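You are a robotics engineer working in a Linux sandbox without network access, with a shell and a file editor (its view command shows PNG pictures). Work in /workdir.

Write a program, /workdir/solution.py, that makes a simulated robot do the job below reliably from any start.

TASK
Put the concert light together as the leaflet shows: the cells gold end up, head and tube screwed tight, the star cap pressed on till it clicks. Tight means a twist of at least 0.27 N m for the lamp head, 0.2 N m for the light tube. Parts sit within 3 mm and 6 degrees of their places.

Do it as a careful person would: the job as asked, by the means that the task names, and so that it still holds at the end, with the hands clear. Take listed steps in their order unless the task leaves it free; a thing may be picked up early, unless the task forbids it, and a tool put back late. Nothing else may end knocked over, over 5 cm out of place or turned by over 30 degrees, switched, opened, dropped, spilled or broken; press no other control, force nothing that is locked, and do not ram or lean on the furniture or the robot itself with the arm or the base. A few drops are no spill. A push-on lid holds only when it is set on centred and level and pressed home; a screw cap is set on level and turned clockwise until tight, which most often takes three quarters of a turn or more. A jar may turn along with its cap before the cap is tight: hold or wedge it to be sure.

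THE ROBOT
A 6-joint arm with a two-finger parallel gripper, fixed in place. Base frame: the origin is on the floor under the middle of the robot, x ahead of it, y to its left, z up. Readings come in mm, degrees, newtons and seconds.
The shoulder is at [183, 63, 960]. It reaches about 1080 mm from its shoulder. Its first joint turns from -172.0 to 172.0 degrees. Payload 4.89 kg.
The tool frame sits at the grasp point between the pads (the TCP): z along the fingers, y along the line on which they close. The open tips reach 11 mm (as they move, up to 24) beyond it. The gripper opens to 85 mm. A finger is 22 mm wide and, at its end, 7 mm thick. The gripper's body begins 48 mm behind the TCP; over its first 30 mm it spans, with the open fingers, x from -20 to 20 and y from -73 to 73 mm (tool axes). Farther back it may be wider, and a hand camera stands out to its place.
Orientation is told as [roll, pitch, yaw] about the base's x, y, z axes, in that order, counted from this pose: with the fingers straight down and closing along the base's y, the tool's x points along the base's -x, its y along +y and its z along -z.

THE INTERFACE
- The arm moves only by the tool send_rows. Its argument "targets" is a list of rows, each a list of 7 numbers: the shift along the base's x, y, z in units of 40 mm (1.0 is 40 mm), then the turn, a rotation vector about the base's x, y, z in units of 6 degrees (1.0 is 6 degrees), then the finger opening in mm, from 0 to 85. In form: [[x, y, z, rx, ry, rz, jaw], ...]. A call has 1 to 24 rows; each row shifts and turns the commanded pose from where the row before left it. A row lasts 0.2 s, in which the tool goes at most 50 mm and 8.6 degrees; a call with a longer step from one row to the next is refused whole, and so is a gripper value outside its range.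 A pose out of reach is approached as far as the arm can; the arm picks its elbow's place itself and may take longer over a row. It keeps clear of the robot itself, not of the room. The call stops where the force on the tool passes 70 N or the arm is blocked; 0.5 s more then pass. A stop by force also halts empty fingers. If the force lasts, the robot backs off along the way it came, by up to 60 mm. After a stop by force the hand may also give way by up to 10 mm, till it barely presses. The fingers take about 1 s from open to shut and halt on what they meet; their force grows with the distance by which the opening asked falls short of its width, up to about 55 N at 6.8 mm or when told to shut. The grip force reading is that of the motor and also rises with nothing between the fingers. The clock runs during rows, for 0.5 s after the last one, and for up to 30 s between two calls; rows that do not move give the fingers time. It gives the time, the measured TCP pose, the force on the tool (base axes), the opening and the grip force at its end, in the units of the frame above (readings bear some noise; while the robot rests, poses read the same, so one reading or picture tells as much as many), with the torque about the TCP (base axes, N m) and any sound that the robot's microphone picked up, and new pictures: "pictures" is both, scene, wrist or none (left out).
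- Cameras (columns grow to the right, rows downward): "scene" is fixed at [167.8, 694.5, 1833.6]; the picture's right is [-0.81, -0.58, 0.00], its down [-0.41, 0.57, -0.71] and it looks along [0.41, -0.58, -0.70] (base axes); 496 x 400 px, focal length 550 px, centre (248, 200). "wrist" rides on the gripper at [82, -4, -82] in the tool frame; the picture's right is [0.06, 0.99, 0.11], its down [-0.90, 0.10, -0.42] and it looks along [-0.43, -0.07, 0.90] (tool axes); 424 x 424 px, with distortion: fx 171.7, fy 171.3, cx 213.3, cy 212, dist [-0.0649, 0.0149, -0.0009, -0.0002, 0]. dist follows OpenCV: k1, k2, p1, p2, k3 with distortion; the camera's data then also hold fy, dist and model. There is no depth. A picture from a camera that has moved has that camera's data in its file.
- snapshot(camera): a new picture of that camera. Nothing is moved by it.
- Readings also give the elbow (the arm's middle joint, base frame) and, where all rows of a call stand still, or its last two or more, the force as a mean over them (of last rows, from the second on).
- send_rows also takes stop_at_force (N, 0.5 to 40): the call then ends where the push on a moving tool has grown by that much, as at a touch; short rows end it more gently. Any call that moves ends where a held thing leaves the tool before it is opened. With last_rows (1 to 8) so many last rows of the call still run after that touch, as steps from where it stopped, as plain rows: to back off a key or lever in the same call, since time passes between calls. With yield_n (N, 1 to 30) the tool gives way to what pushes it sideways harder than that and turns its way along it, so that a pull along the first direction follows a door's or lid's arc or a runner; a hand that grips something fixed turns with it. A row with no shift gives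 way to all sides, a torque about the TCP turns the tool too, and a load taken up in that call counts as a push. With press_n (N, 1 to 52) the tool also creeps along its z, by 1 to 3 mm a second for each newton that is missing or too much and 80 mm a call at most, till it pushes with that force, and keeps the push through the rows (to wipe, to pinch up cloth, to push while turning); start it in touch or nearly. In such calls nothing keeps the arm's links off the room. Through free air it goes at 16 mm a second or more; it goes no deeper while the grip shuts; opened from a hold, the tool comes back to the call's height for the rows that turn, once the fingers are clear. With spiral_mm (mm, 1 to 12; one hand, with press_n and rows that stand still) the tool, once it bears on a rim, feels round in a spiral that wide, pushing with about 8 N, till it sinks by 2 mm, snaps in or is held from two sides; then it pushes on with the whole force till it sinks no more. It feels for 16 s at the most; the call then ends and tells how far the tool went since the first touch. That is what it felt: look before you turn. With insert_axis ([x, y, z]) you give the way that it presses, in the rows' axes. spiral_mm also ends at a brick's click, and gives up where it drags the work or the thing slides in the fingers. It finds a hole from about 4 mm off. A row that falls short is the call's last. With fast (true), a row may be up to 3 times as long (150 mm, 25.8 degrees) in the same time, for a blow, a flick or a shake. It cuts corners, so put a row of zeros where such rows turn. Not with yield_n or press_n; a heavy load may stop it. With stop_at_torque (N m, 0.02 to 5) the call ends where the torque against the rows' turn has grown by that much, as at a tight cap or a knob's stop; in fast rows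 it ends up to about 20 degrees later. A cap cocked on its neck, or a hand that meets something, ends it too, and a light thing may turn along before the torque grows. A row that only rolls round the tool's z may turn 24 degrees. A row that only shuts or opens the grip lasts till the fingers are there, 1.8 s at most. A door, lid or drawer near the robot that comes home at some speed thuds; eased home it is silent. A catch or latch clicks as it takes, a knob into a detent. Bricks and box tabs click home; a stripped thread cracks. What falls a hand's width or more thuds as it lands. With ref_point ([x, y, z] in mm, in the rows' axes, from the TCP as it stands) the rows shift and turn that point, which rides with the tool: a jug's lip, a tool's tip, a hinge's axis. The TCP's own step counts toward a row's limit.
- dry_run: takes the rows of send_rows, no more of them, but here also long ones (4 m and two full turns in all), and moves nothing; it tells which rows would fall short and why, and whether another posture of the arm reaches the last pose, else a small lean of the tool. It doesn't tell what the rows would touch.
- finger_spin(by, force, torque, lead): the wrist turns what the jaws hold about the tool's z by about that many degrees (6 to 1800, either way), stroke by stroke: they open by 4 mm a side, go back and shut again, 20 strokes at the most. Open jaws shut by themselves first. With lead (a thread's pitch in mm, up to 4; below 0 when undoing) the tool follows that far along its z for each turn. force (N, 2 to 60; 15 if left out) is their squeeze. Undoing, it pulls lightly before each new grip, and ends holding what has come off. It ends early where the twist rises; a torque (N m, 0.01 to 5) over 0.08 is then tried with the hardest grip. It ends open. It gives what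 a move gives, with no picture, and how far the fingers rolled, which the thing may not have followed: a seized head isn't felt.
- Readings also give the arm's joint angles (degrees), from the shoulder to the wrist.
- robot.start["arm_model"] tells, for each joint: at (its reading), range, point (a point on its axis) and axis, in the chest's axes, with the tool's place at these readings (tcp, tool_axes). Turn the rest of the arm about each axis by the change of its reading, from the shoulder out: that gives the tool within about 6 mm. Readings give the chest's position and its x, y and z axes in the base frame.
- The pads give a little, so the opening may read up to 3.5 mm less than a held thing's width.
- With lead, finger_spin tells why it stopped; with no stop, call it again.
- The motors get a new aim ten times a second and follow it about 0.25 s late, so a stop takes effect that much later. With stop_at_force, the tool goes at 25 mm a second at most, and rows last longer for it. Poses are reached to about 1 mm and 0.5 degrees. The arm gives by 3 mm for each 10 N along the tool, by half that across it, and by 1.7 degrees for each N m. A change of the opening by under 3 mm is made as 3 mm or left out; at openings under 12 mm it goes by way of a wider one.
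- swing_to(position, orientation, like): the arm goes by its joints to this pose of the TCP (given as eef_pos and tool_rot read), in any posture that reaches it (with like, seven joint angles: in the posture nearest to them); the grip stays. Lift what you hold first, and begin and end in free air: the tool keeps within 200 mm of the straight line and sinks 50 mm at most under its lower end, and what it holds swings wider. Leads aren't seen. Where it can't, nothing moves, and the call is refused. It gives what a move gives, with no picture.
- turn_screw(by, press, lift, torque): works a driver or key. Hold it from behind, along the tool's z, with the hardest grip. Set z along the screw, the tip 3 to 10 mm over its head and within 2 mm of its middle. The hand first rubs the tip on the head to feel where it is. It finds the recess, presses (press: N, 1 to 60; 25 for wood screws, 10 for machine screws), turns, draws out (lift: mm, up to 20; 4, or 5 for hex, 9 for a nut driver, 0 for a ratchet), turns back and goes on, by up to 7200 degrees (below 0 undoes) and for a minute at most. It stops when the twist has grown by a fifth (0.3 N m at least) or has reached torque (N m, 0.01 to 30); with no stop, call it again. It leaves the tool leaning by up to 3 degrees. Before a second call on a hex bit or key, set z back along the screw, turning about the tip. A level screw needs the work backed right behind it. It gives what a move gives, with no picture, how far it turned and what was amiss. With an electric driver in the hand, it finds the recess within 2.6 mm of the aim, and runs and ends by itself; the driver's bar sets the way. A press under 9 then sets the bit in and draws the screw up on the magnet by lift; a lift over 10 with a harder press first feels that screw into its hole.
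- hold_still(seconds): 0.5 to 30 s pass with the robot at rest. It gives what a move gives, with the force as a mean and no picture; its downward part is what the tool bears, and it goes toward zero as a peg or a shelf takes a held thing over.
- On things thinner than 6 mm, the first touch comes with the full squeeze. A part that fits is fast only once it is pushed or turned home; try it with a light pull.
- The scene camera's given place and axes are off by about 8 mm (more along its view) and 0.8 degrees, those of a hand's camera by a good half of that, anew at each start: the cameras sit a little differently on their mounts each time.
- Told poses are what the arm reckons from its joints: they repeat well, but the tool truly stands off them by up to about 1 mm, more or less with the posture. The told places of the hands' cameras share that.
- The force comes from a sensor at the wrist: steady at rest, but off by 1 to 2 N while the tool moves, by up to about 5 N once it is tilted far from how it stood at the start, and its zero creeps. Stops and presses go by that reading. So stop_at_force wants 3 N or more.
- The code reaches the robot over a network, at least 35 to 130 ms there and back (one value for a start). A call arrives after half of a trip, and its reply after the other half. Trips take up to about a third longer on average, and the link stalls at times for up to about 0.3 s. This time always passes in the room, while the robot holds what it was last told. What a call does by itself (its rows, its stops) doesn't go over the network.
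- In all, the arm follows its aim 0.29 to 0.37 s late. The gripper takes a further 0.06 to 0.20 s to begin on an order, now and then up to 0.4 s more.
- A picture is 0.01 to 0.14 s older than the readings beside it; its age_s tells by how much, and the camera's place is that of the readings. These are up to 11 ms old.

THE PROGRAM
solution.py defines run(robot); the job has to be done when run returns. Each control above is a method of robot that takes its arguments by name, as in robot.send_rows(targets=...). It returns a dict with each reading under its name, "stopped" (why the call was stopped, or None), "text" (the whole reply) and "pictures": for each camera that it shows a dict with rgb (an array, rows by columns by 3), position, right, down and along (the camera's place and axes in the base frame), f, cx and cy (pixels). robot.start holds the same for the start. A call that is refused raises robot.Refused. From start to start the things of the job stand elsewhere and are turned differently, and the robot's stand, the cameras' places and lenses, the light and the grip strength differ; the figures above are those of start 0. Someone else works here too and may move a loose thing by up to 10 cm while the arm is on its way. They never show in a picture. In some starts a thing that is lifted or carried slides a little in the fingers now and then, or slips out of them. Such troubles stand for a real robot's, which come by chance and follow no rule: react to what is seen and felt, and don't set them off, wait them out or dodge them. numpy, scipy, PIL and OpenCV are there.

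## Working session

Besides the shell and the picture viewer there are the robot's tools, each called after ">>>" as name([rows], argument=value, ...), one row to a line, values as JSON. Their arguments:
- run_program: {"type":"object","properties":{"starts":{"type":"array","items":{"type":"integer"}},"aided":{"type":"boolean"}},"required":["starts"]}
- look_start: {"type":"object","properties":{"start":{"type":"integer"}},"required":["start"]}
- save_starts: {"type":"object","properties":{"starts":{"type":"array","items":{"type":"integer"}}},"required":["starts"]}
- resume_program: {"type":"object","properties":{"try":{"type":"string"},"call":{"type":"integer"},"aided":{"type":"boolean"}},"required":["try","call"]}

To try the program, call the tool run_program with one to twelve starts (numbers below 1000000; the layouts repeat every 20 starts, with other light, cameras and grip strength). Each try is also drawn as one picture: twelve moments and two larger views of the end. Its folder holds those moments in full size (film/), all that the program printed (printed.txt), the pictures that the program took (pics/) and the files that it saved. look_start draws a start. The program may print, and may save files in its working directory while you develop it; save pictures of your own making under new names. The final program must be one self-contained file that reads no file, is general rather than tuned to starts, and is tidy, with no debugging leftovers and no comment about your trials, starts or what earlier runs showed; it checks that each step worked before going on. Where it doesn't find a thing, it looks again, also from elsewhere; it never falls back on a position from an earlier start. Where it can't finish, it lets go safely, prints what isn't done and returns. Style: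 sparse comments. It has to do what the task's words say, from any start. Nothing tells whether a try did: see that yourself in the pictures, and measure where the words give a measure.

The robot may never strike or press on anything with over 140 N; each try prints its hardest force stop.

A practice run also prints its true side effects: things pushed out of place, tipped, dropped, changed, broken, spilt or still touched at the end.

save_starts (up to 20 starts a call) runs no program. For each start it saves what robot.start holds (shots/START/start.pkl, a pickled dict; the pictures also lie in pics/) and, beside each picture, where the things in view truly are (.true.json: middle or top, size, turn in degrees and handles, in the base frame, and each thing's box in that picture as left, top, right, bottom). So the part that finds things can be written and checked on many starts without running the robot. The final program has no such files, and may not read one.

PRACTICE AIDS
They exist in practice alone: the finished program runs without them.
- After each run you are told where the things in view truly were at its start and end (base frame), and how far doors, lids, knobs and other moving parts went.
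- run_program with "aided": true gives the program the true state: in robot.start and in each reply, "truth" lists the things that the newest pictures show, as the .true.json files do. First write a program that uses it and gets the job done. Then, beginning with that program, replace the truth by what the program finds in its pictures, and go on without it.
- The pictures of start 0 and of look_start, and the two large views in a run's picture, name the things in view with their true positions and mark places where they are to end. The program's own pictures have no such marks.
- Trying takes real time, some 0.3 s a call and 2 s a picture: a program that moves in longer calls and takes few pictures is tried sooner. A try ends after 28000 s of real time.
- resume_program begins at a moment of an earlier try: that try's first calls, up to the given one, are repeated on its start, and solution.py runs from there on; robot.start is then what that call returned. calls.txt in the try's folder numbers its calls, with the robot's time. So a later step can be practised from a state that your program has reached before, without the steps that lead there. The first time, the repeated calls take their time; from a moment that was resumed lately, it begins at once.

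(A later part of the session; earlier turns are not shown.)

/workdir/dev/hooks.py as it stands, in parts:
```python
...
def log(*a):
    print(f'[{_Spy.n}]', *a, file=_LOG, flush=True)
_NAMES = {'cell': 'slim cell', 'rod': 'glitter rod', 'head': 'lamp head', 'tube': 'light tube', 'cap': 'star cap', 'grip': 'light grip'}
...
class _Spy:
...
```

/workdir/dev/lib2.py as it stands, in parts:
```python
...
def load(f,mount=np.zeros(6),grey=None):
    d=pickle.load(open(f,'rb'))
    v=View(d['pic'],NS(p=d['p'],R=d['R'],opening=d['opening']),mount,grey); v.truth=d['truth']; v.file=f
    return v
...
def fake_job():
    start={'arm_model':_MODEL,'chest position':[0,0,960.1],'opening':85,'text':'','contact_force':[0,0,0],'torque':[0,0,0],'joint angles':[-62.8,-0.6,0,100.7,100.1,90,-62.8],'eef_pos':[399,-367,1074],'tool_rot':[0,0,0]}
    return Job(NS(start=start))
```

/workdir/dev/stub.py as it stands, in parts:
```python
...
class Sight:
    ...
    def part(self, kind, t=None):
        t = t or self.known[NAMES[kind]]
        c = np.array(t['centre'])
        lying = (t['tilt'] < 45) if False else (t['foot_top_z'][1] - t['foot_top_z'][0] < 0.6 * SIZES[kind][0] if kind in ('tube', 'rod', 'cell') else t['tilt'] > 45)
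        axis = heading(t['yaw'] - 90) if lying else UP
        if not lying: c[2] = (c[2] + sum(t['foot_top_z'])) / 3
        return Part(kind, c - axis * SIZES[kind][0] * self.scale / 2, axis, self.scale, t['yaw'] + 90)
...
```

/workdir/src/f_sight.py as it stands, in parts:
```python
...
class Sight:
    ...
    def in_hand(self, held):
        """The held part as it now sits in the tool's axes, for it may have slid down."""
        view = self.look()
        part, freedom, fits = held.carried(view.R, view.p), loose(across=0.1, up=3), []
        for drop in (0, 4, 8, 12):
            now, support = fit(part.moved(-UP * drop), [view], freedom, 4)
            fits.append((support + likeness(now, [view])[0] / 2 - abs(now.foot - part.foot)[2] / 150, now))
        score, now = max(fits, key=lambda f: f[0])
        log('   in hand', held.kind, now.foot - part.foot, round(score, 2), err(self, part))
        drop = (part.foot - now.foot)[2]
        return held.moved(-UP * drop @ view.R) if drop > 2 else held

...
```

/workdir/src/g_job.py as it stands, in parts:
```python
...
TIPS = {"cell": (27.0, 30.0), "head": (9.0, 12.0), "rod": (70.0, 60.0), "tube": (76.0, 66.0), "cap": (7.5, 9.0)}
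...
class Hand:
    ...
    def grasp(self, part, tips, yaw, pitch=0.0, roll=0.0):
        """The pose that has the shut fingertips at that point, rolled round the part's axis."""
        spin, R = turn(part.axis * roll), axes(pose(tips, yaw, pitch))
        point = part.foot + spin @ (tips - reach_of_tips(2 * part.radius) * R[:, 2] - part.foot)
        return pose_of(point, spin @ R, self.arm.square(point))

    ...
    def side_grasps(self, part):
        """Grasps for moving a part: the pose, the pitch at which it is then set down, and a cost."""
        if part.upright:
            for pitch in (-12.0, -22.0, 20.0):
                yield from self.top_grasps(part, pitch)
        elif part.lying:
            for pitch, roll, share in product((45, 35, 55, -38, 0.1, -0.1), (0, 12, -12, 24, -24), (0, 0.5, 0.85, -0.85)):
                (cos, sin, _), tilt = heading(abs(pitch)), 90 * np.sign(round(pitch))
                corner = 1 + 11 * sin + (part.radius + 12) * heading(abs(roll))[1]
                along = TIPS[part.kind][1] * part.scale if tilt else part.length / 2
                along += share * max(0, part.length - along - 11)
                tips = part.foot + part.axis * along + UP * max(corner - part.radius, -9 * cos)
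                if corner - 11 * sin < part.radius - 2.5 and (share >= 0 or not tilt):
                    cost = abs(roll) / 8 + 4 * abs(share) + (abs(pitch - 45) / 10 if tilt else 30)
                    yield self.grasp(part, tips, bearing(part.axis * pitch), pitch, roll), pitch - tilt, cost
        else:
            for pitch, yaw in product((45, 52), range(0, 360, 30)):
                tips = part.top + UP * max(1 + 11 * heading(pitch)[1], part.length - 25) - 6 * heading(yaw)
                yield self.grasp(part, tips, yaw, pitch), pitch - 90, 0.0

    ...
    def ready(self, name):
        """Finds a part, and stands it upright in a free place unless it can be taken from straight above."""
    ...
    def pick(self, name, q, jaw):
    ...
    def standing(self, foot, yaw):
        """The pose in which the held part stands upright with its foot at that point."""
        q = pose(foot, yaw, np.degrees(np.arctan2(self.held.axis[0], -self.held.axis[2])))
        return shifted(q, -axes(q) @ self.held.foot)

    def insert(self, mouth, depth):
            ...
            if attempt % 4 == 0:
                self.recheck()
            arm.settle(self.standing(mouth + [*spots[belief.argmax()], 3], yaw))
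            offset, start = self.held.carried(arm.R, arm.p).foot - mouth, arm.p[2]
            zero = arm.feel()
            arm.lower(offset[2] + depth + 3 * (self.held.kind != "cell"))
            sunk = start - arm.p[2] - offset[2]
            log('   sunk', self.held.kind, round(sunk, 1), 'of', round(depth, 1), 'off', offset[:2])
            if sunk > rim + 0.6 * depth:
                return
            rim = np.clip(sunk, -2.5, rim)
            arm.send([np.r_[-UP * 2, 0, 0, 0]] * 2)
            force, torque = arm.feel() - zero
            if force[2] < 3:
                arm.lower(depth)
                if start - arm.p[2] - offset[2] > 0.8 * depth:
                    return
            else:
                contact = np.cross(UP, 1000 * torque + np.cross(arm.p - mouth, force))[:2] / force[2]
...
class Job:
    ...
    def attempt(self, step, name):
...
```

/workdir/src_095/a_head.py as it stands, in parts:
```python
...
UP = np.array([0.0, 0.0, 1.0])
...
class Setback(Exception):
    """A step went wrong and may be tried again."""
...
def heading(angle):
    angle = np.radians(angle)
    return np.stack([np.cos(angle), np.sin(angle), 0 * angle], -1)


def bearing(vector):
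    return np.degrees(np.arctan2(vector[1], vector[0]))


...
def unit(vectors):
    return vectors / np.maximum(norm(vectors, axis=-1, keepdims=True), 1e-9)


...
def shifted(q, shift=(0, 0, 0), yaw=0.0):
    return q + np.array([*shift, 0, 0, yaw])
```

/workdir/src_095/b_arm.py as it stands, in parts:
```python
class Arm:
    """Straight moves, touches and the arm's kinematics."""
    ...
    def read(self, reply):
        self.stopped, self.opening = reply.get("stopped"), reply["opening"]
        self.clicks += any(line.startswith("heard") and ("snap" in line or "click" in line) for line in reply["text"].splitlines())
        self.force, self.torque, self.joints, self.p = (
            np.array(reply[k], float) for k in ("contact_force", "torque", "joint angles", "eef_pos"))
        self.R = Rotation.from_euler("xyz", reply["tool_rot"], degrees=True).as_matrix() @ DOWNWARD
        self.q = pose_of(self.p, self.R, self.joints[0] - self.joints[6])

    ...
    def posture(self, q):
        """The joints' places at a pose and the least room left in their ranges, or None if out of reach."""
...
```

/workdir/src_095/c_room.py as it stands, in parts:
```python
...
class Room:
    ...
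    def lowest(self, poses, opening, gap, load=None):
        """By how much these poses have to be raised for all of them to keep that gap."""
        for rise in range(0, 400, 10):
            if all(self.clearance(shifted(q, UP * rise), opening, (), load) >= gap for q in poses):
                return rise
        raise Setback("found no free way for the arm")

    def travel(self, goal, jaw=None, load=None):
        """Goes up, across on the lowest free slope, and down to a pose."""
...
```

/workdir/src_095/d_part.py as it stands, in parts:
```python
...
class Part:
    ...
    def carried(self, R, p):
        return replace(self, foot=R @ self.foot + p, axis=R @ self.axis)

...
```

View /workdir/pics/m1.png

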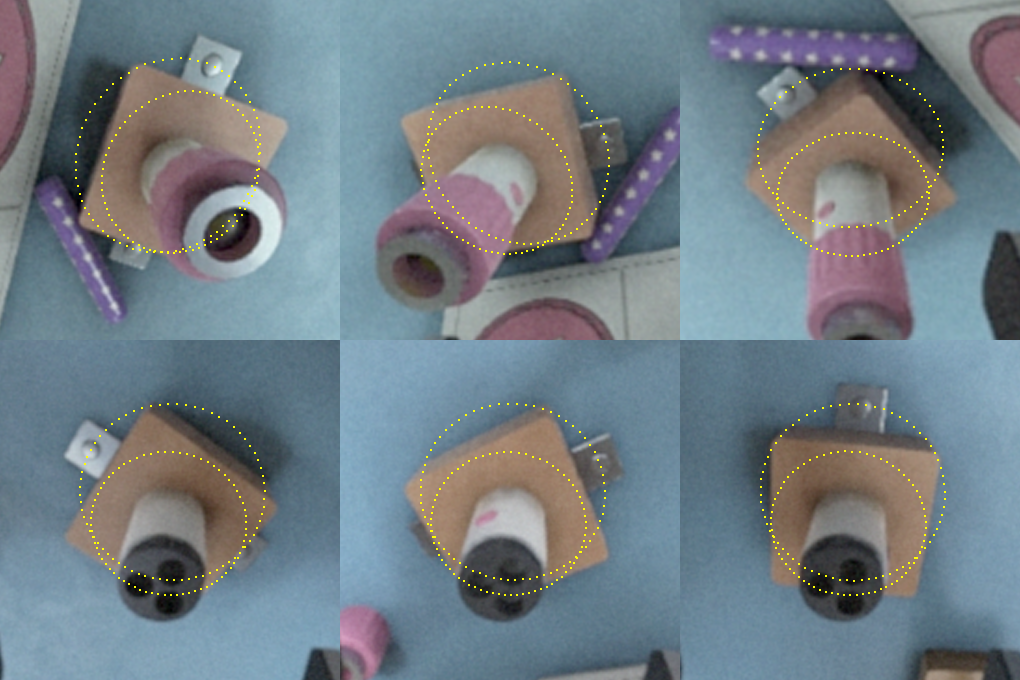

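```bash
cd /workdir && python - <<'E'
def sub(f,a,b):
    s=open(f).read(); assert s.count(a)==1,(f,a,s.count(a)); open(f,'w').write(s.replace(a,b))
f='src/g_job.py'
s=open(f).read()
a=s.index("            for pitch, roll, share in product((45, 35"); b=s.index("        else:\n            for pitch, yaw in product((45, 52)")
s=s[:a]+'''            for pitch, side, roll, share in product((45, 35, 55, -38, 15), (1, -1), (0, 10, -10, 22, -22), (0, 0.5, 0.85)):
                (cos, sin, _), tilt = heading(abs(pitch)), 90 * np.sign(pitch) * (side * abs(pitch) > 30)
                corner = 1 + 11 * sin + (part.radius + 12) * heading(abs(roll))[1]
                along = TIPS[part.kind][1] * part.scale if tilt else part.length / 2
                along += side * share * max(0, part.length - along - 11)
                tips = part.foot + part.axis * along + UP * max(corner - part.radius, -9 * cos)
                if corner - 11 * sin < part.radius - 2.5:
                    cost = abs(roll) / 8 + 4 * share + (abs(pitch - 45) / 10 if tilt else 30 + abs(pitch) / 10)
                    yield self.grasp(part, tips, bearing(part.axis * pitch * side), pitch, roll), pitch - tilt, cost
'''+s[b:]
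open(f,'w').write(s)
sub(f,"if sunk > rim + 0.6 * depth:","if sunk > rim + 0.55 * depth:")
sub(f,"rim = np.clip(sunk, -2.5, rim)","rim = np.clip(sunk + 0.5, -2, rim)")
sub('src/f_sight.py',"if drop > 2 else held","if drop > 2.3 else held")
E
cat > dev/x_slip.py <<'E'


def true_of(job, kind):
    T = job.arm.robot._r.snapshot(camera='scene').get('truth') or []
    _Spy.n += 1
    return [(t['centre'], t['tilt']) for t in T if t['name'] == _NAMES[kind]]


def forced_slip(job, name, rng):
    arm, room, hand = job.arm, job.room, job.hand
    hand.pick(name, *hand.ready(name))
    tower = room.parts['grip'].top
    foot = hand.held.carried(arm.R, arm.p).foot
    way = (tower - foot) * (1 - UP)
    share = rng.uniform(0, max(0.1, 1 - 65 / norm(way)))
    spot = foot + way * share
    spot[2] = max(foot[2] + 10, room.table + 45 + 70 * share)
    q = hand.standing(spot, arm.q[5])
    q = shifted(q, UP * room.lowest([q], arm.opening, 12, hand.held.hull))
    room.travel(shifted(q, -unit(way) * min(40, share * norm(way))), load=hand.held.hull)
    step = list(unit(way) * min(20, share * norm(way) / 2) / 40) + [0, 0, 0]
    wide = 2 * hand.held.radius + 12
    arm.read(arm.robot.send_rows(targets=[step + [wide], step + [wide], [0, 0, 0, 0, 0, 0, wide]]))
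    arm.jaw = wide
    hand.held = None
    log('SLIP', name, spot, 'from', foot)


def run(robot):
    job = Job(robot)
    rng = np.random.default_rng(int(abs(robot.start['eef_pos'][0] * 10 + robot.start['pictures']['wrist']['f'] * 100)))
    job.attempt(job.prepare, "tube")
    for name in NAMES_TO_DROP:
        try:
            forced_slip(job, name, rng)
        except Setback as e:
            log('SETBACK before slip', e)
        def recover(name, again):
            if not again:
                raise Setback('forced')
            job.hand.ready(name)
        ok = job.attempt(recover, name)
        log('RESULT', name, ok, true_of(job, name.split()[0]))
NAMES_TO_DROP = ['cap', 'cell 1', 'head', 'rod', 'tube']
print = lambda *a, _p=print, **k: _p(*a, **k) if k else None
E
./build.sh dev dev/x_slip.py
```

```text
 1298  7988 65085 solution.py
```

>>> run_program(starts=[109,100,2,3,104,12,13,114,16,119], aided=true)

```text
start 109: the program ran to its end; ended at 990 s after 621 calls; force stops 0; side effects: none; picture: runs/098_start109/film.png
truly, at the start (base frame, mm): slim cell middle [523.0, 274.0, 763.0], turned -119.0 degrees; slim cell middle [530.0, 237.0, 763.0], turned 85.0 degrees; slim cell middle [538.0, 199.0, 763.0], turned -157.0 degrees; glitter rod middle [546.0, 159.0, 787.0], turned -107.0 degrees; lamp head middle [590.0, -209.0, 759.0], turned 108.0 degrees; light tube middle [540.0, -100.0, 754.0], turned 180.0 degrees; star cap middle [666.0, -322.0, 746.0], turned 165.0 degrees; leaflet middle [767.0, 140.0, 870.0], turned -85.0 degrees; cell holder middle [534.0, 218.0, 748.0], turned -79.0 degrees; light grip middle [618.0, -15.0, 785.0], turned -86.0 degrees
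truly, at the end (base frame, mm): slim cell middle [532.0, 249.0, 780.0], turned -121.0 degrees; slim cell middle [530.0, 237.0, 763.0], turned 85.0 degrees; slim cell middle [538.0, 199.0, 763.0], turned -157.0 degrees; glitter rod middle [543.0, 177.0, 794.0], turned -95.0 degrees; lamp head middle [541.0, -180.0, 759.0], turned -58.0 degrees; light tube middle [571.0, -361.0, 790.0], turned 125.0 degrees; star cap middle [700.0, -289.0, 746.0], turned 171.0 degrees; light grip middle [618.0, -15.0, 785.0], turned -86.0 degrees

start 100: the program ran to its end; ended at 776 s after 460 calls; force stops 0; side effects: none; picture: runs/098_start100/film.png
truly, at the start (base frame, mm): slim cell middle [778.0, 282.0, 763.0], turned 41.0 degrees; slim cell middle [772.0, 243.0, 763.0], turned 15.0 degrees; slim cell middle [766.0, 203.0, 763.0], turned 86.0 degrees; glitter rod middle [760.0, 161.0, 788.0], turned -38.0 degrees; lamp head middle [698.0, -162.0, 758.0], turned -120.0 degrees; light tube middle [848.0, -53.0, 753.0], turned 163.0 degrees; star cap middle [976.0, -250.0, 745.0], turned 147.0 degrees
truly, at the end (base frame, mm): slim cell middle [815.0, -23.0, 742.0], turned -75.0 degrees; slim cell middle [772.0, 243.0, 763.0], turned 15.0 degrees; slim cell middle [766.0, 203.0, 763.0], turned 86.0 degrees; glitter rod middle [759.0, 162.0, 788.0], turned -53.0 degrees; lamp head middle [701.0, -172.0, 758.0], turned -122.0 degrees; light tube middle [601.0, 119.0, 791.0], turned 88.0 degrees; star cap middle [671.0, -274.0, 745.0], turned 132.0 degrees; light grip middle [707.0, -39.0, 786.0], turned -78.0 degrees; cell holder middle [769.0, 223.0, 747.0], turned -99.0 degrees; leaflet middle [1013.0, 34.0, 862.0], turned -77.0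 degrees

start 2: the program ran to its end; ended at 1034 s after 653 calls; force stops 0; side effects: wr cell2 was dropped, not set down; picture: runs/098_start2/film.png
truly, at the start (base frame, mm): slim cell middle [579.0, 42.0, 762.0], turned 1.0 degrees; slim cell middle [578.0, 4.0, 762.0], turned 156.0 degrees; slim cell middle [577.0, -35.0, 762.0], turned 39.0 degrees; glitter rod middle [577.0, -75.0, 786.0], turned -129.0 degrees; lamp head middle [649.0, -525.0, 758.0], turned -30.0 degrees; light tube middle [496.0, -355.0, 752.0], turned -91.0 degrees; star cap middle [350.0, -586.0, 745.0], turned 6.0 degrees; light grip middle [559.0, -268.0, 784.0], turned -96.0 degrees
truly, at the end (base frame, mm): slim cell middle [571.0, 42.0, 762.0], turned 5.0 degrees; slim cell middle [571.0, 5.0, 762.0], turned 169.0 degrees; slim cell middle [572.0, -20.0, 765.0], turned 8.0 degrees; glitter rod middle [537.0, 209.0, 782.0], turned -66.0 degrees; lamp head middle [411.0, -470.0, 758.0], turned 56.0 degrees; light tube middle [540.0, -448.0, 788.0], turned -91.0 degrees; star cap middle [389.0, -569.0, 745.0], turned 20.0 degrees; light grip middle [559.0, -268.0, 784.0], turned -96.0 degrees; leaflet middle [772.0, -204.0, 863.0], turned -97.0 degrees

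start 3: the program ran to its end; ended at 1642 s after 1022 calls; force stops 0; side effects: none; picture: runs/098_start3/film.png
truly, at the start (base frame, mm): slim cell middle [753.0, -74.0, 759.0], turned -80.0 degrees; slim cell middle [733.0, -112.0, 759.0], turned -154.0 degrees; slim cell middle [713.0, -150.0, 759.0], turned -42.0 degrees; glitter rod middle [692.0, -190.0, 786.0], turned 101.0 degrees; lamp head middle [626.0, -430.0, 755.0], turned 163.0 degrees; light tube middle [781.0, -363.0, 749.0], turned 81.0 degrees; star cap middle [602.0, -538.0, 741.0], turned -85.0 degrees
truly, at the end (base frame, mm): slim cell middle [753.0, -74.0, 759.0], turned -63.0 degrees; slim cell middle [732.0, -111.0, 759.0], turned -154.0 degrees; slim cell middle [631.0, -236.0, 737.0], turned -93.0 degrees; glitter rod middle [660.0, 60.0, 782.0], turned 18.0 degrees; lamp head middle [540.0, -421.0, 755.0], turned -73.0 degrees; light tube middle [687.0, 53.0, 789.0], turned 89.0 degrees; star cap middle [668.0, -483.0, 741.0], turned -79.0 degrees; cell holder middle [722.0, -130.0, 743.0], turned -118.0 degrees; light grip middle [660.0, -290.0, 784.0], turned -111.0 degrees

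start 104: the program ran to its end; ended at 808 s after 504 calls; force stops 0; side effects: none; picture: runs/098_start104/film.png
truly, at the start (base frame, mm): slim cell middle [601.0, 156.0, 768.0], turned -63.0 degrees; slim cell middle [593.0, 116.0, 768.0], turned 158.0 degrees; slim cell middle [584.0, 76.0, 768.0], turned -148.0 degrees; glitter rod middle [575.0, 33.0, 794.0], turned -150.0 degrees; lamp head middle [499.0, -201.0, 764.0], turned -130.0 degrees; light tube middle [372.0, -464.0, 758.0], turned 155.0 degrees; star cap middle [420.0, -197.0, 750.0], turned -168.0 degrees; light grip middle [578.0, -163.0, 791.0], turned -100.0 degrees
truly, at the end (base frame, mm):

start 12: the program ran to its end; ended at 888 s after 520 calls; force stops 0; side effects: none; picture: runs/098_start12/film.png
truly, at the start (base frame, mm): slim cell middle [456.0, -14.0, 773.0], turned 72.0 degrees; slim cell middle [460.0, -54.0, 773.0], turned 126.0 degrees; slim cell middle [464.0, -94.0, 773.0], turned 56.0 degrees; glitter rod middle [469.0, -135.0, 798.0], turned -21.0 degrees; lamp head middle [561.0, -347.0, 769.0], turned -147.0 degrees; light tube middle [604.0, -430.0, 763.0], turned -157.0 degrees; star cap middle [488.0, -517.0, 756.0], turned 3.0 degrees; cell holder middle [462.0, -74.0, 758.0], turned -84.0 degrees; leaflet middle [757.0, -179.0, 871.0], turned -89.0 degrees
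truly, at the end (base frame, mm): slim cell middle [464.0, -27.0, 791.0], turned 55.0 degrees; slim cell middle [460.0, -54.0, 773.0], turned 126.0 degrees; slim cell middle [464.0, -94.0, 773.0], turned 56.0 degrees; glitter rod middle [481.0, -142.0, 816.0], turned -24.0 degrees; lamp head middle [510.0, -391.0, 769.0], turned 105.0 degrees; light tube middle [481.0, -299.0, 801.0], turned 4.0 degrees; star cap middle [446.0, -516.0, 756.0], turned 5.0 degrees; light grip middle [591.0, -209.0, 796.0], turned -90.0 degrees; cell holder middle [462.0, -74.0, 758.0], turned -84.0 degrees; leaflet middle [757.0, -179.0, 871.0], turned -89.0 degrees

start 13: the program ran to its end; ended at 911 s after 536 calls; force stops 0; side effects: none; picture: runs/098_start13/film.png
truly, at the start (base frame, mm): slim cell middle [511.0, 142.0, 774.0], turned 126.0 degrees; slim cell middle [519.0, 105.0, 774.0], turned 94.0 degrees; slim cell middle [528.0, 69.0, 774.0], turned 14.0 degrees; glitter rod middle [537.0, 31.0, 797.0], turned 8.0 degrees; lamp head middle [526.0, -163.0, 770.0], turned -89.0 degrees; light tube middle [608.0, -281.0, 764.0], turned -111.0 degrees; star cap middle [646.0, -410.0, 757.0], turned 145.0 degrees; light grip middle [603.0, -121.0, 795.0], turned -88.0 degrees
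truly, at the end (base frame, mm): slim cell middle [540.0, 301.0, 770.0], turned -26.0 degrees; slim cell middle [519.0, 105.0, 774.0], turned 94.0 degrees; slim cell middle [528.0, 69.0, 774.0], turned 14.0 degrees; glitter rod middle [510.0, 300.0, 793.0], turned 144.0 degrees; lamp head middle [461.0, -414.0, 770.0], turned -73.0 degrees; light tube middle [570.0, -300.0, 799.0], turned 47.0 degrees; star cap middle [630.0, -429.0, 757.0], turned 141.0 degrees; cell holder middle [524.0, 87.0, 759.0], turned -77.0 degrees; light grip middle [603.0, -121.0, 795.0], turned -88.0 degrees; leaflet middle [792.0, 48.0, 892.0], turned -87.0 degrees

start 114: the program ran to its end; ended at 801 s after 507 calls; force stops 0; side effects: none; picture: runs/098_start114/film.png
truly, at the start (base frame, mm): slim cell middle [594.0, 123.0, 763.0], turned -158.0 degrees; slim cell middle [584.0, 84.0, 763.0], turned 25.0 degrees; slim cell middle [575.0, 44.0, 763.0], turned -166.0 degrees; glitter rod middle [565.0, 3.0, 789.0], turned -123.0 degrees; lamp head middle [634.0, -183.0, 759.0], turned -23.0 degrees; light tube middle [527.0, -177.0, 753.0], turned -66.0 degrees; star cap middle [674.0, -302.0, 746.0], turned -13.0 degrees; light grip middle [630.0, -48.0, 787.0], turned -87.0 degrees; cell holder middle [580.0, 64.0, 748.0], turned -103.0 degrees; leaflet middle [788.0, 77.0, 869.0], turned -84.0 degrees
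truly, at the end (base frame, mm): slim cell middle [611.0, 47.0, 759.0], turned -113.0 degrees; slim cell middle [584.0, 84.0, 763.0], turned 25.0 degrees; slim cell middle [575.0, 44.0, 763.0], turned -166.0 degrees; glitter rod middle [565.0, 3.0, 789.0], turned -114.0 degrees; lamp head middle [660.0, -239.0, 759.0], turned 49.0 degrees; light tube middle [570.0, -361.0, 792.0], turned 114.0 degrees; star cap middle [691.0, -81.0, 746.0], turned 179.0 degrees; light grip middle [630.0, -48.0, 787.0], turned -87.0 degrees; cell holder middle [580.0, 64.0, 748.0], turned -103.0 degrees

start 16: the program ran to its end; ended at 1378 s after 864 calls; force stops 0; side effects: none; picture: runs/098_start16/film.png
truly, at the start (base frame, mm): slim cell middle [631.0, 252.0, 759.0], turned 67.0 degrees; slim cell middle [654.0, 218.0, 759.0], turned 6.0 degrees; slim cell middle [677.0, 184.0, 759.0], turned -120.0 degrees; glitter rod middle [702.0, 148.0, 785.0], turned -172.0 degrees; lamp head middle [546.0, -105.0, 755.0], turned -75.0 degrees; light tube middle [671.0, -327.0, 749.0], turned 160.0 degrees; star cap middle [659.0, -168.0, 741.0], turned 37.0 degrees
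truly, at the end (base frame, mm): slim cell middle [631.0, 252.0, 759.0], turned 67.0 degrees; slim cell middle [669.0, 69.0, 738.0], turned 98.0 degrees; slim cell middle [677.0, 184.0, 759.0], turned -120.0 degrees; glitter rod middle [568.0, 90.0, 781.0], turned 72.0 degrees; lamp head middle [544.0, -112.0, 752.0], turned -114.0 degrees; light tube middle [600.0, -390.0, 788.0], turned 114.0 degrees; star cap middle [637.0, -201.0, 741.0], turned 34.0 degrees; light grip middle [669.0, -46.0, 783.0], turned -86.0 degrees; leaflet middle [904.0, -67.0, 864.0], turned -95.0 degrees

start 119: the program ran to its end; ended at 1640 s after 989 calls; force stops 0; side effects: none; picture: runs/098_start119/film.png
truly, at the start (base frame, mm): slim cell middle [539.0, 61.0, 774.0], turned -44.0 degrees; slim cell middle [540.0, 23.0, 774.0], turned -106.0 degrees; slim cell middle [541.0, -16.0, 774.0], turned 79.0 degrees; glitter rod middle [541.0, -57.0, 799.0], turned 57.0 degrees; lamp head middle [654.0, -301.0, 770.0], turned 172.0 degrees; light tube middle [699.0, -185.0, 765.0], turned -7.0 degrees; star cap middle [496.0, -335.0, 758.0], turned 37.0 degrees; light grip middle [620.0, -174.0, 796.0], turned -92.0 degrees; cell holder middle [540.0, 3.0, 760.0], turned -89.0 degrees
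truly, at the end (base frame, mm): slim cell middle [539.0, 61.0, 774.0], turned -23.0 degrees; slim cell middle [540.0, 23.0, 774.0], turned -106.0 degrees; slim cell middle [541.0, -16.0, 774.0], turned 79.0 degrees; glitter rod middle [541.0, -57.0, 799.0], turned 46.0 degrees; lamp head middle [653.0, -301.0, 770.0], turned 173.0 degrees; light tube middle [691.0, 120.0, 801.0], turned -19.0 degrees; star cap middle [540.0, -391.0, 758.0], turned 170.0 degrees; cell holder middle [540.0, 3.0, 760.0], turned -89.0 degrees; leaflet middle [888.0, -30.0, 886.0], turned -105.0 degrees; light grip middle [620.0, -174.0, 796.0], turned -92.0 degrees
```

```bash
cd /workdir && cat > dev/sl.py <<'E'
import re,glob,sys
for run in sorted(glob.glob('runs/'+sys.argv[1]+'_start*')):
    out=run[5:]
    for l in open(run+'/log.txt'):
        l=l.replace('np.float64','').replace('array','')
        n=l.split(']')[0][1:]; t=l.split(']',1)[1].strip()
        if t.startswith('SLIP'): out+=f'\n  [{n}] '+t.split('[')[0][5:]+':'
        elif t.startswith('found'):
            m=re.search(r'err \[(.*?)\] tilt (\d+)',t)
            if m:
                e=max(abs(float(x)) for x in m[1].split()); out+=f' f{m[2]}'+(f'(e{e})' if e>2 else '')
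            else: out+=' f?'
        elif t.startswith('rearrange'): out+=' R'
        elif t.startswith('SETBACK') and 'forced' not in t: out+=f' !{n}'+t[7:45]+'!'
        elif t.startswith('RESULT'): out+=' => '+('OK' if 'True' in t else 'FAIL')
    print(out)
E
python dev/sl.py 098
```

```text
098_start100 f90 R f0 f0 R f0
  [143] cap : f0 => OK f0
  [212] cell 1 : f0 => OK f0
  [273] head : f0 => OK f0
  [334] rod : f0 => OK f0
  [421] tube : f0 => OK
098_start104 f90(e72.0) R !52 the tube has moved! f90 R f0 f0
  [153] cap : f? => OK f?
  [221] cell 1 : f? => OK f?
  [284] head : f? R f? => OK f?
  [375] rod : f? => OK f?
  [433] tube : f? R f? => OK
098_start109 f90 R f0 f0
  [114] cap : f0 => OK f0
  [181] cell 1 : f0 => OK f0
  [244] head : f93 R f0 => OK f0
  [330] rod : !440 the rod was not found! f27(e6.7) => OK f0
  [498] tube : f90 R !551 the tube could not be lifted (stopped! f90 R f0 => OK
098_start114 f90 R f0 f0
  [113] cap : f0 !151 there is no room to grasp the cap! f0 !162 there is no room to grasp the cap! f0 !173 there is no room to grasp the cap! f0 !184 there is no room to grasp the cap! => FAIL f0
  [206] cell 1 : f0 => OK f0
  [267] head : f180 R f93 R f0 => OK f0
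  [382] rod : f0 => OK f0
  [440] tube : f90 R f0 => OK
098_start119 f90 R f0 f0
  [107] cap : f180 R f94(e3.2) R f180 R f94(e2.8) R f180 R !308 there is no room to grasp the cap! f94(e3.2) R f180 R f94 R f180 R f94(e3.3) R !473 there is no room to grasp the cap! f180 R f94(e2.2) R f180 R f94 R f0 => OK f0
  [644] cell 1 : f0 => OK f0
  [711] head : f0 => OK f0
  [771] rod : f0 => OK f0
  [920] tube : f90 R f0 => OK
098_start12 f90 R f0 f0
  [106] cap : f0 => OK f0
  [172] cell 1 : f0 => OK f0
  [232] head : f180 R f93 R !301 the fingers met something by the head! f93 R f0 => OK f0
  [359] rod : f0(e17.7) => OK f90 R f0
  [449] tube : f90 R f0 => OK
098_start13 f90 R f0 f0
  [111] cap : f0 => OK f0
  [178] cell 1 : f90 R f0 => OK f0
  [268] head : f120(e2.7) R f120(e3.2) R !337 the head has moved! f120(e3.3) R f0 => OK f0
  [435] rod : f90 R f180(e4.6) => OK !527 before slip found no free way for the! !529 found no free way for the arm! !531 found no free way for the arm! !533 found no free way for the arm! !535 found no free way for the arm! => FAIL
098_start16 f90 R f0 f0
  [111] cap : f0 => OK f0
  [181] cell 1 : f90 R f90 R f0(e4.1) => OK f0
  [299] head : f93 R f93 R !380 the fingers missed the head! f93 R !436 the fingers missed the head! f93 R !492 the fingers missed the head! f93 R !548 the fingers missed the head! => FAIL f0
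  [572] rod : !699 the rod was not found! f90 R f90 R f0(e4.8) => OK f0
  [793] tube : f90 R f0 => OK
098_start2 f90 R f0 f0
  [115] cap : f0 => OK f0
  [180] cell 1 : f79 !218 there is no room to grasp the cell 1! f79 !229 there is no room to grasp the cell 1! f79 !240 there is no room to grasp the cell 1! f79 !251 there is no room to grasp the cell 1! => FAIL f0
  [274] head : f93 R f120(e3.6) R f0 => OK f0
  [469] rod : f71(e10.2) R f90(e12.5) R f0(e3.8) => OK f90 R f0
  [614] tube : f0 => OK
098_start3 f90 R f90 R f0 f0
  [243] cap : f0 => OK f0
  [309] cell 1 : f0 => OK f0
  [371] head : f93 R f93 R f0 => OK f0
  [489] rod : f51(e21.0) R f90 R !637 the fingers met something by the rod! f90 R f0 => OK !790 before slip the tube was not found! !882 the tube was not found! !983 the tube was not found! f0 => OK
```

```bash
cd /workdir && c() { sed 's/np.float64//g; s/array//g; s/  */ /g' | cut -c1-${1:-190}; }; echo 16; awk -F'[][]' '$2>=299 && $2<=436' runs/098_start16/log.txt | grep -v "still\|spot \['[ctr]" | c; echo 119;  awk -F'[][]' '$2>=107 && $2<=240' runs/098_start119/log.txt | grep -v "still\|spot \['\(ce\|t\|r\|h\)" | c; echo 13;  awk -F'[][]' '$2>=460 && $2<=529' runs/098_start13/log.txt | grep -v "still\|spot \['\(c\|h\)" | c; tail -12 runs/098_start13/moves.txt | head -4 | c 120; echo 3; grep "spot \['tube\|rearrange tube" runs/098_start3/log.txt | c 170
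```

```text
16
[299] SLIP head [579.09 -88.76 796.74] from [ 545.75 -104.42 762.5 ]
[299] SETBACK forced
[328] spot ['head'] [((1.37), ([568.6, -33.3, 752.2]), ([ 0.67, -0.75, 0. ])), ((0.94), ([564.1, -29.3, 748.8]), ([ 0., 0., -1.]))]
[337] spot ['head'] [((1.45), ([568.1, -33.3, 752.2]), ([ 0.68, -0.74, 0. ])), ((0.95), ([561.8, -30.8, 749.6]), ([ 0., 0., -1.]))]
[337] found head err [ 0.1 -0.3 0.2] tilt 93
[337] rearrange head [564.25 -29.08 764.65 -11.06 -10.14 132.51] 58.82297872340429 15 [ 544.92 -122.81 764.36 7.44 13.03 -29.73]
[346] gripped head 38.9 of 38.8 [-19.67 0.14 7.38] [0.97 0. 0.26]
[353] set down 0.03998013514080867 [-0.3 -0.1 0.5] stopped in row 11: the force on the tool changed by as much as was asked; the commanded pose now lies on the row's line, as far along as th
[364] spot ['head'] [((1.4), ([ 543.7, -112.5, 752.2]), ([-0.88, 0.48, 0. ])), ((0.77), ([ 548.2, -116. , 746.6]), ([ 0., 0., -1.]))]
[364] found head err [-0.3 -0.5 0.2] tilt 93
[364] rearrange head [ 534.34 -113.68 766.04 -14.2 -56.1 139.54] 58.82297872340429 -35 [ 527.05 -112.6 763.08 -17.36 -30.39 -29.73]
[380] gripped head 32.4 of 38.8 [-22.79 14.08 52.77] [-0.57 0. -0.82]
[380] SETBACK the fingers missed the head
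[410] spot ['head'] [((1.33), ([ 544.8, -112.1, 752.2]), ([-0.87, 0.5 , 0. ])), ((0.82), ([ 548.8, -115.6, 747.1]), ([ 0., 0., -1.]))]
[419] spot ['head'] [((1.4), ([ 543.8, -112.4, 752.2]), ([-0.88, 0.48, 0. ])), ((0.79), ([ 548.7, -115.3, 747. ]), ([ 0., 0., -1.]))]
[419] found head err [-0.2 -0.4 0.2] tilt 93
[419] rearrange head [ 534.43 -113.66 766.04 -14.02 -56.15 139.73] 58.82297872340429 -35 [525.15 91.37 763.08 -3.22 -34.85 -5.28]
[436] gripped head 32.0 of 38.8 [-22.07 13.3 52.62] [-0.58 0. -0.82]
[436] SETBACK the fingers missed the head
119
[107] SLIP cap [ 513.38 -311.32 804.3 ] from [ 495.65 -334.23 780. ]
[107] SETBACK forced
[136] spot ['cap'] [((1.35), ([ 450.5, -363.9, 757.8]), ([ 0., 0., -1.])), ((1.29), ([ 451.1, -364.5, 750.9]), ([0., 0., 1.]))]
[150] spot ['cap'] [((1.41), ([ 450.8, -364.8, 757.8]), ([ 0., 0., -1.])), ((1.23), ([ 449. , -367.4, 757.8]), ([0., 0., 1.]))]
[150] found cap err [ 0.8 0.2 -0.2] tilt 180
[150] rearrange cap [ 462.36 -364.77 772.71 0. 52. 0. ] 52.47617021276599 -38 [ 530.74 -378.32 776.89 -29.79 -23.6 -51.61]
[160] gripped cap 32.5 of 32.5 [ 1.71 -0.12 12.91] [-0.79 -0. 0.61]
[166] set down -0.18504665010982535 [-0.1 0.5 0.8] stopped in row 12: the force on the tool changed by as much as was asked; the commanded pose now lies on the row's line, as far along as th
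[183] spot ['cap'] [((1.1), ([ 541.3, -396.2, 765.5]), ([-0.48, 0.88, 0. ])), ((1.08), ([ 542.2, -396. , 757.8]), ([0., 0., 1.]))]
[183] found cap err [ 2.3 -3.2 0.5] tilt 94
[183] rearrange cap [ 532.41 -379.94 773.18 -48.2 -26.49 118.8 ] 52.47617021276599 -35 [ 535.25 -384.01 776.34 -27.43 -21.73 -51.61]
[194] gripped cap 32.9 of 32.5 [ 9.19 0.01 26.49] [-0.58 0. -0.82]
[201] set down -1.6399996338637948 [-0.4 -0.3 0.1] stopped in row 12: the force on the tool changed by as much as was asked; the commanded pose now lies on the row's line, as far along as th
[218] spot ['cap'] [((1.37), ([ 542.4, -389. , 757.8]), ([ 0., 0., -1.])), ((1.05), ([ 542.5, -389.2, 757.8]), ([0., 0., 1.]))]
[218] found cap err [ 0.4 0. -0.2] tilt 180
[218] rearrange cap [ 554.03 -388.98 772.71 0. 52. 0. ] 52.47617021276599 -38 [ 530.74 -378.32 776.89 -29.79 -23.6 -51.61]
[228] gripped cap 32.5 of 32.5 [ 2.46 -0.05 13.33] [-0.79 0. 0.61]
[234] set down 0.2149533498902656 [-0.5 0.3 0.5] stopped in row 11: the force on the tool changed by as much as was asked; the commanded pose now lies on the row's line, as far along as the 
13
[464] spot ['rod'] [((1.39), ([517.6, 40.8, 777.4]), ([-0.52, 0.86, 0. ])), ((0.86), ([517.4, 40.7, 761.5]), ([-0.52, 0.85, 0. ]))]
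[464] spot ['tube'] [((0.45), ([ 827.6, -765.5, 765.4]), ([1. , 0.02, 0. ])), ((0.27), ([ 603.4, -121.6, 800. ]), ([0., 0., 1.]))]
[474] spot ['rod'] [((1.39), ([517.9, 40.8, 777.4]), ([ 0.51, -0.86, 0. ])), ((0.74), ([518.4, 45.7, 757. ]), ([ 0.51, -0.86, 0. ]))]
[474] found rod err [-0.1 -0.2 0.4] tilt 90
[474] rearrange rod [529.09 14.83 798.48 42.8 16.48 -54.94] 34.30234042553192 -45 [489.79 292.91 821.99 14.9 -42.46 19.34]
[483] gripped rod 14.7 of 14.3 [35.66 -0.52 66.18] [-0.7 0.01 -0.71]
[488] set down -0.4887143846769959 [-0.4 0.2 1.1] stopped in row 12: the force on the tool changed by as much as was asked; the commanded pose now lies on the row's line, as far along as the
[499] spot ['rod'] [((1.44), ([510.2, 300.6, 797.6]), ([0., 0., 1.])), ((0.43), ([505.5, 305.1, 757. ]), ([ 0.84, -0.54, 0. ]))]
[499] found rod err [0.2 0.6 4.6] tilt 180
[499] DONE recover rod
[500] RESULT rod True [([510.0, 300.0, 793.0], 180)]
[527] spot ['rod'] []
[527] spot ['tube'] [((0.89), ([945.7, 441.2, 765.4]), ([0.81, 0.59, 0. ])), ((0.49), ([606.1, 526.9, 800. ]), ([0., 0., 1.]))]
[527] spot ['rod'] [((1.42), ([509.2, 301.1, 793.6]), ([0., 0., 1.])), ((0.62), ([516.8, 316.8, 777.4]), ([0.45, 0.9 , 0. ]))]
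[527] SETBACK before slip found no free way for the arm
[527] SETBACK forced
[529] SETBACK found no free way for the arm
522 forced_slip.ready.find.survey.circle.travel.move.follow 885.1 [531.6, 53.8, 889.7] [0.2, 0.0, -10.0] F [-0.5, 0.5, 0
523 forced_slip.ready.find.survey.circle 886.1 [531.6, 53.8, 889.7] [0.2, 0.0, -9.9] F [-0.8, 0.2, 0.9] T [-0.03, -0.11,
525 forced_slip.ready.find.survey.circle.travel.move.follow 890.5 [531.7, 53.8, 889.7] [0.1, 0.4, -129.9] F [-1.2, 0.1, 
526 forced_slip.ready.find.survey.circle 891.4 [531.7, 53.8, 889.7] [0.0, 0.4, -129.9] F [-1.1, 0.2, 1.3] T [-0.03, -0.1
3
[35] spot ['tube'] [((0.97), ([ 798.2, -367.7, 749.1]), ([-0.99, 0.17, 0. ])), ((0.64), ([1226.2, -111.3, 749.1]), ([0.23, 0.97, 0. ]))]
[46] spot ['tube'] [((1.34), ([ 781.1, -363. , 749.1]), ([ 0.99, -0.16, 0. ])), ((0.53), ([ 726.9, -368.4, 749.1]), ([0.99, 0.15, 0. ]))]
[73] spot ['tube'] [((0.86), ([ 811.8, -369.8, 749.1]), ([-0.99, 0.15, 0. ])), ((0.39), ([592.1, 374.2, 749.1]), ([0.61, 0.79, 0. ]))]
[82] spot ['tube'] [((1.3), ([ 781. , -363.1, 749.1]), ([ 0.99, -0.16, 0. ])), ((0.49), ([ 769.8, -357.7, 789.1]), ([0., 0., 1.]))]
[109] spot ['tube'] [((0.95), ([ 798.2, -367.5, 749.1]), ([-0.98, 0.18, 0. ])), ((0.59), ([1054.2, -837.6, 753.3]), ([0.21, 0.98, 0. ]))]
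[119] spot ['tube'] [((1.33), ([ 780.9, -363.2, 749.1]), ([ 0.99, -0.16, 0. ])), ((0.53), ([ 726.9, -368.2, 749.1]), ([0.99, 0.14, 0. ]))]
[146] spot ['tube'] [((1.11), ([ 780.9, -363.6, 749.1]), ([ 0.99, -0.16, 0. ])), ((0.49), ([ 580.6, -937.8, 749.1]), ([ 0.99, -0.15, 0. ]))]
[156] spot ['tube'] [((1.33), ([ 781. , -363.2, 749.1]), ([ 0.99, -0.16, 0. ])), ((0.64), ([ 719.7, -352.6, 749.1]), ([ 0.98, -0.18, 0. ]))]
[156] rearrange tube [ 786.66 -364.08 761.71 2.37 14.81 -9.09] 56.17361702127661 15 [605.45 -31.72 761.43 4.51 14.3 -17.51]
[181] spot ['tube'] [((1.37), ([600.6, -29.8, 749.1]), ([ 0.95, -0.31, 0. ])), ((0.4), ([602.3, -38.6, 789.1]), ([0., 0., 1.]))]
[181] rearrange tube [624.97 -37.58 759.79 10.7 33.32 -17.8 ] 56.17361702127661 -55 [649.38 61.33 814.71 -6.82 -54.58 -7.12]
[206] spot ['tube'] [((0.89), ([661. , 60.3, 789.1]), ([0., 0., 1.])), ((0.49), ([657.6, 64. , 789.1]), ([0., 0., 1.]))]
[272] spot ['tube'] [((0.74), ([1244. , -45.6, 749.1]), ([0.22, 0.98, 0. ])), ((0.73), ([1058.2, -846. , 749.1]), ([-0.23, -0.97, 0. ]))]
[338] spot ['tube'] [((0.37), ([699.5, 52.6, 749.1]), ([-0.99, 0.17, 0. ])), ((0.34), ([789.1, 330.3, 789.1]), ([0., 0., 1.]))]
[400] spot ['tube'] [((0.62), ([1056.4, -845.6, 749.1]), ([0.22, 0.98, 0. ])), ((0.46), ([1028.5, -823.8, 789.1]), ([0., 0., 1.]))]
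[518] spot ['tube'] [((0.74), ([1033.8, -918.5, 749.1]), ([0.23, 0.97, 0. ])), ((0.41), ([755.9, 352.9, 789.1]), ([0., 0., 1.]))]
[554] spot ['tube'] [((0.7), ([1055. , -850.9, 749.1]), ([-0.22, -0.98, 0. ])), ((0.62), ([1237. , -68.7, 749.1]), ([0.23, 0.97, 0. ]))]
[617] spot ['tube'] [((0.39), ([729.3, 360.1, 789.1]), ([0., 0., 1.])), ((0.31), ([ 557.4, -922.4, 749.1]), ([ 0.97, -0.23, 0. ]))]
[707] spot ['tube'] [((0.75), ([1232.2, -94.8, 749.1]), ([0.23, 0.97, 0. ])), ((0.57), ([1057.8, -833.8, 749.1]), ([0.22, 0.98, 0. ]))]
[716] spot ['tube'] []
[743] spot ['tube'] [((0.78), ([1035.5, -919. , 749.1]), ([0.21, 0.98, 0. ])), ((0.39), ([845.2, 336.6, 789.1]), ([0., 0., 1.]))]
[753] spot ['tube'] []
[780] spot ['tube'] [((0.74), ([1055.7, -845.5, 749.1]), ([-0.22, -0.98, 0. ])), ((0.44), ([743.6, 352.4, 789.1]), ([0., 0., 1.]))]
[790] spot ['tube'] []
[819] spot ['tube'] [((0.62), ([ 549.5, -933.1, 749.1]), ([ 0.97, -0.23, 0. ])), ((0.4), ([731.6, 358.1, 789.1]), ([0., 0., 1.]))]
[846] spot ['tube'] [((0.73), ([1236.7, -79.8, 749.1]), ([0.23, 0.97, 0. ])), ((0.65), ([1072.1, -787.8, 749.1]), ([0.23, 0.97, 0. ]))]
[855] spot ['tube'] []
[882] spot ['tube'] [((0.39), ([844.5, 337.8, 789.1]), ([0., 0., 1.])), ((0.29), ([676.5, 324.9, 789.1]), ([0., 0., 1.]))]
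[911] spot ['tube'] [((0.71), ([1059.4, -834.1, 749.1]), ([-0.24, -0.97, 0. ])), ((0.41), ([743.7, 347.9, 789.1]), ([0., 0., 1.]))]
[920] spot ['tube'] []
[947] spot ['tube'] [((0.42), ([748.3, 353.1, 789.1]), ([0., 0., 1.])), ((0.41), ([ 572.3, -932.9, 749.1]), ([ 1. , -0.04, 0. ]))]
[974] spot ['tube'] [((0.72), ([1066. , -816.5, 749.1]), ([0.23, 0.97, 0. ])), ((0.7), ([1238.7, -70.7, 749.1]), ([0.24, 0.97, 0. ]))]
[983] spot ['tube'] []
[1012] spot ['tube'] [((0.73), ([686.5, 52.4, 789.1]), ([0., 0., 1.])), ((0.25), ([ 659.9, -289.2, 789.1]), ([0., 0., 1.]))]
[1021] spot ['tube'] [((0.87), ([686.8, 52.8, 789.1]), ([0., 0., 1.])), ((0.87), ([686.8, 52.8, 789.1]), ([0., 0., 1.]))]
```

```bash
cd /workdir && awk '$1>=365 && $1<=381' runs/098_start16/moves.txt | sed 's/recover.ready.//' | cut -c1-175; grep -h "gripped" runs/09[578]*/log.txt | sed 's/\[/ /g; s/\]/ /g; s/cell [123]/cell/' | awk '($8>1.5||$8<-1.5)' | head; cat dev/s1.py
```

```text
365 pick.travel.move.follow 604.1 [534.3, -112.9, 816.8] [-35.0, 49.4, 123.0] F [1.2, -0.6, -0.7] T [-0.03, 0.03, 0.04] o 59.2 
366 pick.travel.move.follow 605.2 [534.8, -113.5, 804.7] [-35.0, 49.4, 123.0] F [1.0, -1.0, 0.9] T [0.06, 0.19, 0.11] o 59.2 
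367 pick.still_there 606.1 [534.8, -113.5, 804.7] [-35.0, 49.4, 123.0] F [1.0, -1.1, 0.9] T [0.06, 0.2, 0.11] o 59.2 
369 pick.move.follow 607.4 [534.6, -113.4, 802.8] [-35.0, 49.4, 123.0] F [1.6, -0.8, 0.0] T [0.01, 0.15, 0.07] o 59.2 ['out of reach, approached as far as the arm can: row 2 (
370 pick.settle.follow 608.3 [534.7, -113.4, 802.9] [-35.0, 49.4, 123.0] F [1.6, -0.8, 0.1] T [0.02, 0.15, 0.07] o 59.2 ['out of reach, approached as far as the arm can: row 1
371 pick.settle.follow 609.2 [534.7, -113.4, 802.9] [-35.0, 49.4, 123.0] F [1.6, -0.8, 0.1] T [0.02, 0.16, 0.07] o 59.2 ['out of reach, approached as far as the arm can: row 1
372 pick.settle.follow 610.2 [534.7, -113.4, 802.9] [-35.0, 49.4, 123.0] F [1.8, -0.7, 0.1] T [0.01, 0.17, 0.04] o 59.2 ['out of reach, approached as far as the arm can: row 1
373 pick.settle.follow 611.1 [534.7, -113.4, 802.9] [-35.0, 49.4, 123.0] F [1.6, -0.8, 0.2] T [0.03, 0.17, 0.07] o 59.2 ['out of reach, approached as far as the arm can: row 1
374 pick.settle.follow 612.0 [534.7, -113.4, 802.9] [-35.0, 49.4, 123.0] F [1.7, -0.7, 0.1] T [0.02, 0.16, 0.06] o 59.2 ['out of reach, approached as far as the arm can: row 1
375 pick.settle.follow 612.9 [534.7, -113.4, 802.9] [-35.0, 49.4, 123.0] F [1.8, -0.7, 0.1] T [0.02, 0.17, 0.05] o 59.2 ['out of reach, approached as far as the arm can: row 1
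376 pick.settle.follow 613.9 [534.7, -113.4, 802.9] [-35.0, 49.4, 123.0] F [1.5, -0.8, 0.2] T [0.02, 0.15, 0.08] o 59.2 ['out of reach, approached as far as the arm can: row 1
377 pick.settle.follow 614.8 [534.7, -113.4, 802.9] [-35.0, 49.4, 123.0] F [1.7, -0.9, 0.2] T [0.04, 0.16, 0.08] o 59.2 ['out of reach, approached as far as the arm can: row 1
378 pick.still_there 615.7 [534.7, -113.4, 802.9] [-35.0, 49.4, 123.0] F [1.6, -1.0, 0.2] T [0.04, 0.17, 0.09] o 59.2 
380 pick.grip 617.2 [534.7, -113.4, 802.9] [-35.0, 49.4, 123.0] F [1.8, -0.8, 0.1] T [0.03, 0.17, 0.06] o 32.4 
381 withdraw.grip 618.3 [534.7, -113.4, 802.9] [-35.0, 49.4, 123.0] F [1.8, -0.8, 0.0] T [0.02, 0.16, 0.06] o 44.5 
 380     gripped head 32.4 of 38.8  -22.79  14.08  52.77   -0.57  0.   -0.82 
 436     gripped head 32.0 of 38.8  -22.07  13.3   52.62   -0.58  0.   -0.82 
 492     gripped head 32.4 of 38.8  -22.4   13.75  52.39   -0.57 -0.   -0.82 
 548     gripped head 32.0 of 38.8  -21.81  13.03  52.28   -0.57  0.   -0.82 
exec(open('/workdir/dev/lib2.py').read())
from multiprocessing import Pool
def one(r):
    F=files(r,'survey')[:6]; V=[load(f) for f in F]
    J=fake_job(); S=J.sight; room=J.room
    tt=min(truth(V,k)[0]['foot_top_z'][0] for k in ('head','cap') if truth(V,k))
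    ts=sum(max(truth(V,k)[0]['size']) for k in ('tube','rod','grip','cell holder'))/(108+95+90+170)
    out=[]
    def find_table(views):
        rough=max(J.arm.chest[2] - np.arange(100, 350, 8), key=lambda z: sharpness(views, PLAN[::4, ::4] + UP * z).sum())
        out.append('rough %+d'%(rough-tt)); room.table=tt+.3; S.chart_table(views)
    S.find_table=find_table
    it=iter(V); S.circle=lambda *a: [load(f,S.mount,S.grey) for f in (files(r,"rod.take.find") or files(r,"survey")[6:9] or F)[:3]]; S.look_from=lambda q: next(it); room.lowest=lambda *a,**k:0
    L=[]; globals()['log']=lambda *a: L.append(a)
    try: S.survey()
    except Setback as e: out.append('SETBACK '+str(e))
    out.append('s %.3f %+.3f'%(ts,S.scale-ts))
    for a in L:
        if 'spot' in a[0]:
            out.append(a[1][0][:4]+' '+'/'.join('%.2f'%x[0] for x in a[2]))
    for n in ['grip']+ORDER:
        p=room.parts.get(n); T=truth(V,n.split()[0])
        if p is None: out.append('MISSING '+n); continue
        t=min(T,key=lambda t:norm(t['centre']-p.middle)); e=p.middle-t['centre']
        if norm(e)>6.5 or (t['tilt']>45)!=p.lying or p.axis[2]<-.5 or (p.lying and p.axis@heading(t['yaw']-90.)<.98): out.append(f'BAD {n} {e} {p.axis}')
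    return r[-11:]+' '+' '.join(out)
R=sorted(sum([glob.glob('/workdir/runs/'+a) for a in sys.argv[1:]],[]),key=lambda s:int(s.split('start')[1]))
with Pool(2) as P:
    for l in P.imap(one,R): print(l,flush=True)
```

```bash
cd /workdir && awk '$1==369' runs/098_start16/moves.txt | cut -c130-400; grep -l "out of reach" runs/09[578]*/moves.txt; sed -n '369,370p' runs/098_start16/calls.txt | cut -c1-300; cat > dev/t1.py <<'E'
exec(open('dev/lib2.py').read())
J=fake_job(); arm=J.arm
d=pickle.load(open('shots/16/start.pkl','rb'))
arm=Arm(NS(start=d))
for z in (816,803,790,766):
    q=np.array([534.34,-113.68,z,-14.2,-56.1,139.54])
    P,room=arm.posture(q); print(z,room,P.round())
print(arm.model['point'][0], arm.model['range'])
E
python dev/t1.py | tr '\n' ' ' | sed 's/  */ /g'
```

```text
.2 ['out of reach, approached as far as the arm can: row 2 (row 2: the arm would meet the robot']
runs/098_start16/moves.txt
369 607.4 s send_rows
370 608.3 s send_rows
816 6.074348596557513 [[ 60. 0. 960.] [ 151. 104. 960.] [ 151. 104. 960.] [ 311. -211. 1230.] [ 208. -121. 863.] [ 292. -25. 863.] [ 418. -84. 892.]] 803 6.048641182756199 [[ 60. 0. 960.] [ 151. 104. 960.] [ 151. 104. 960.] [ 322. -221. 1211.] [ 208. -120. 850.] [ 292. -25. 850.] [ 417. -84. 878.]] 790 6.084086594153831 [[ 60. 0. 960.] [ 151. 104. 960.] [ 151. 104. 960.] [ 332. -229. 1193.] [ 209. -121. 837.] [ 292. -25. 837.] [ 418. -84. 866.]] 766 6.084450120656896 [[ 60. 0. 960.] [ 151. 104. 960.] [ 151. 104. 960.] [ 347. -242. 1159.] [ 209. -121. 813.] [ 292. -25. 813.] [ 418. -84. 842.]] [60. 0. 0.] [[-170. 170.] [ -95. 112.] [ 0. 0.] [ 2. 164.] [ -66. 273.] [-170. 170.] [-175. 175.]] 
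```

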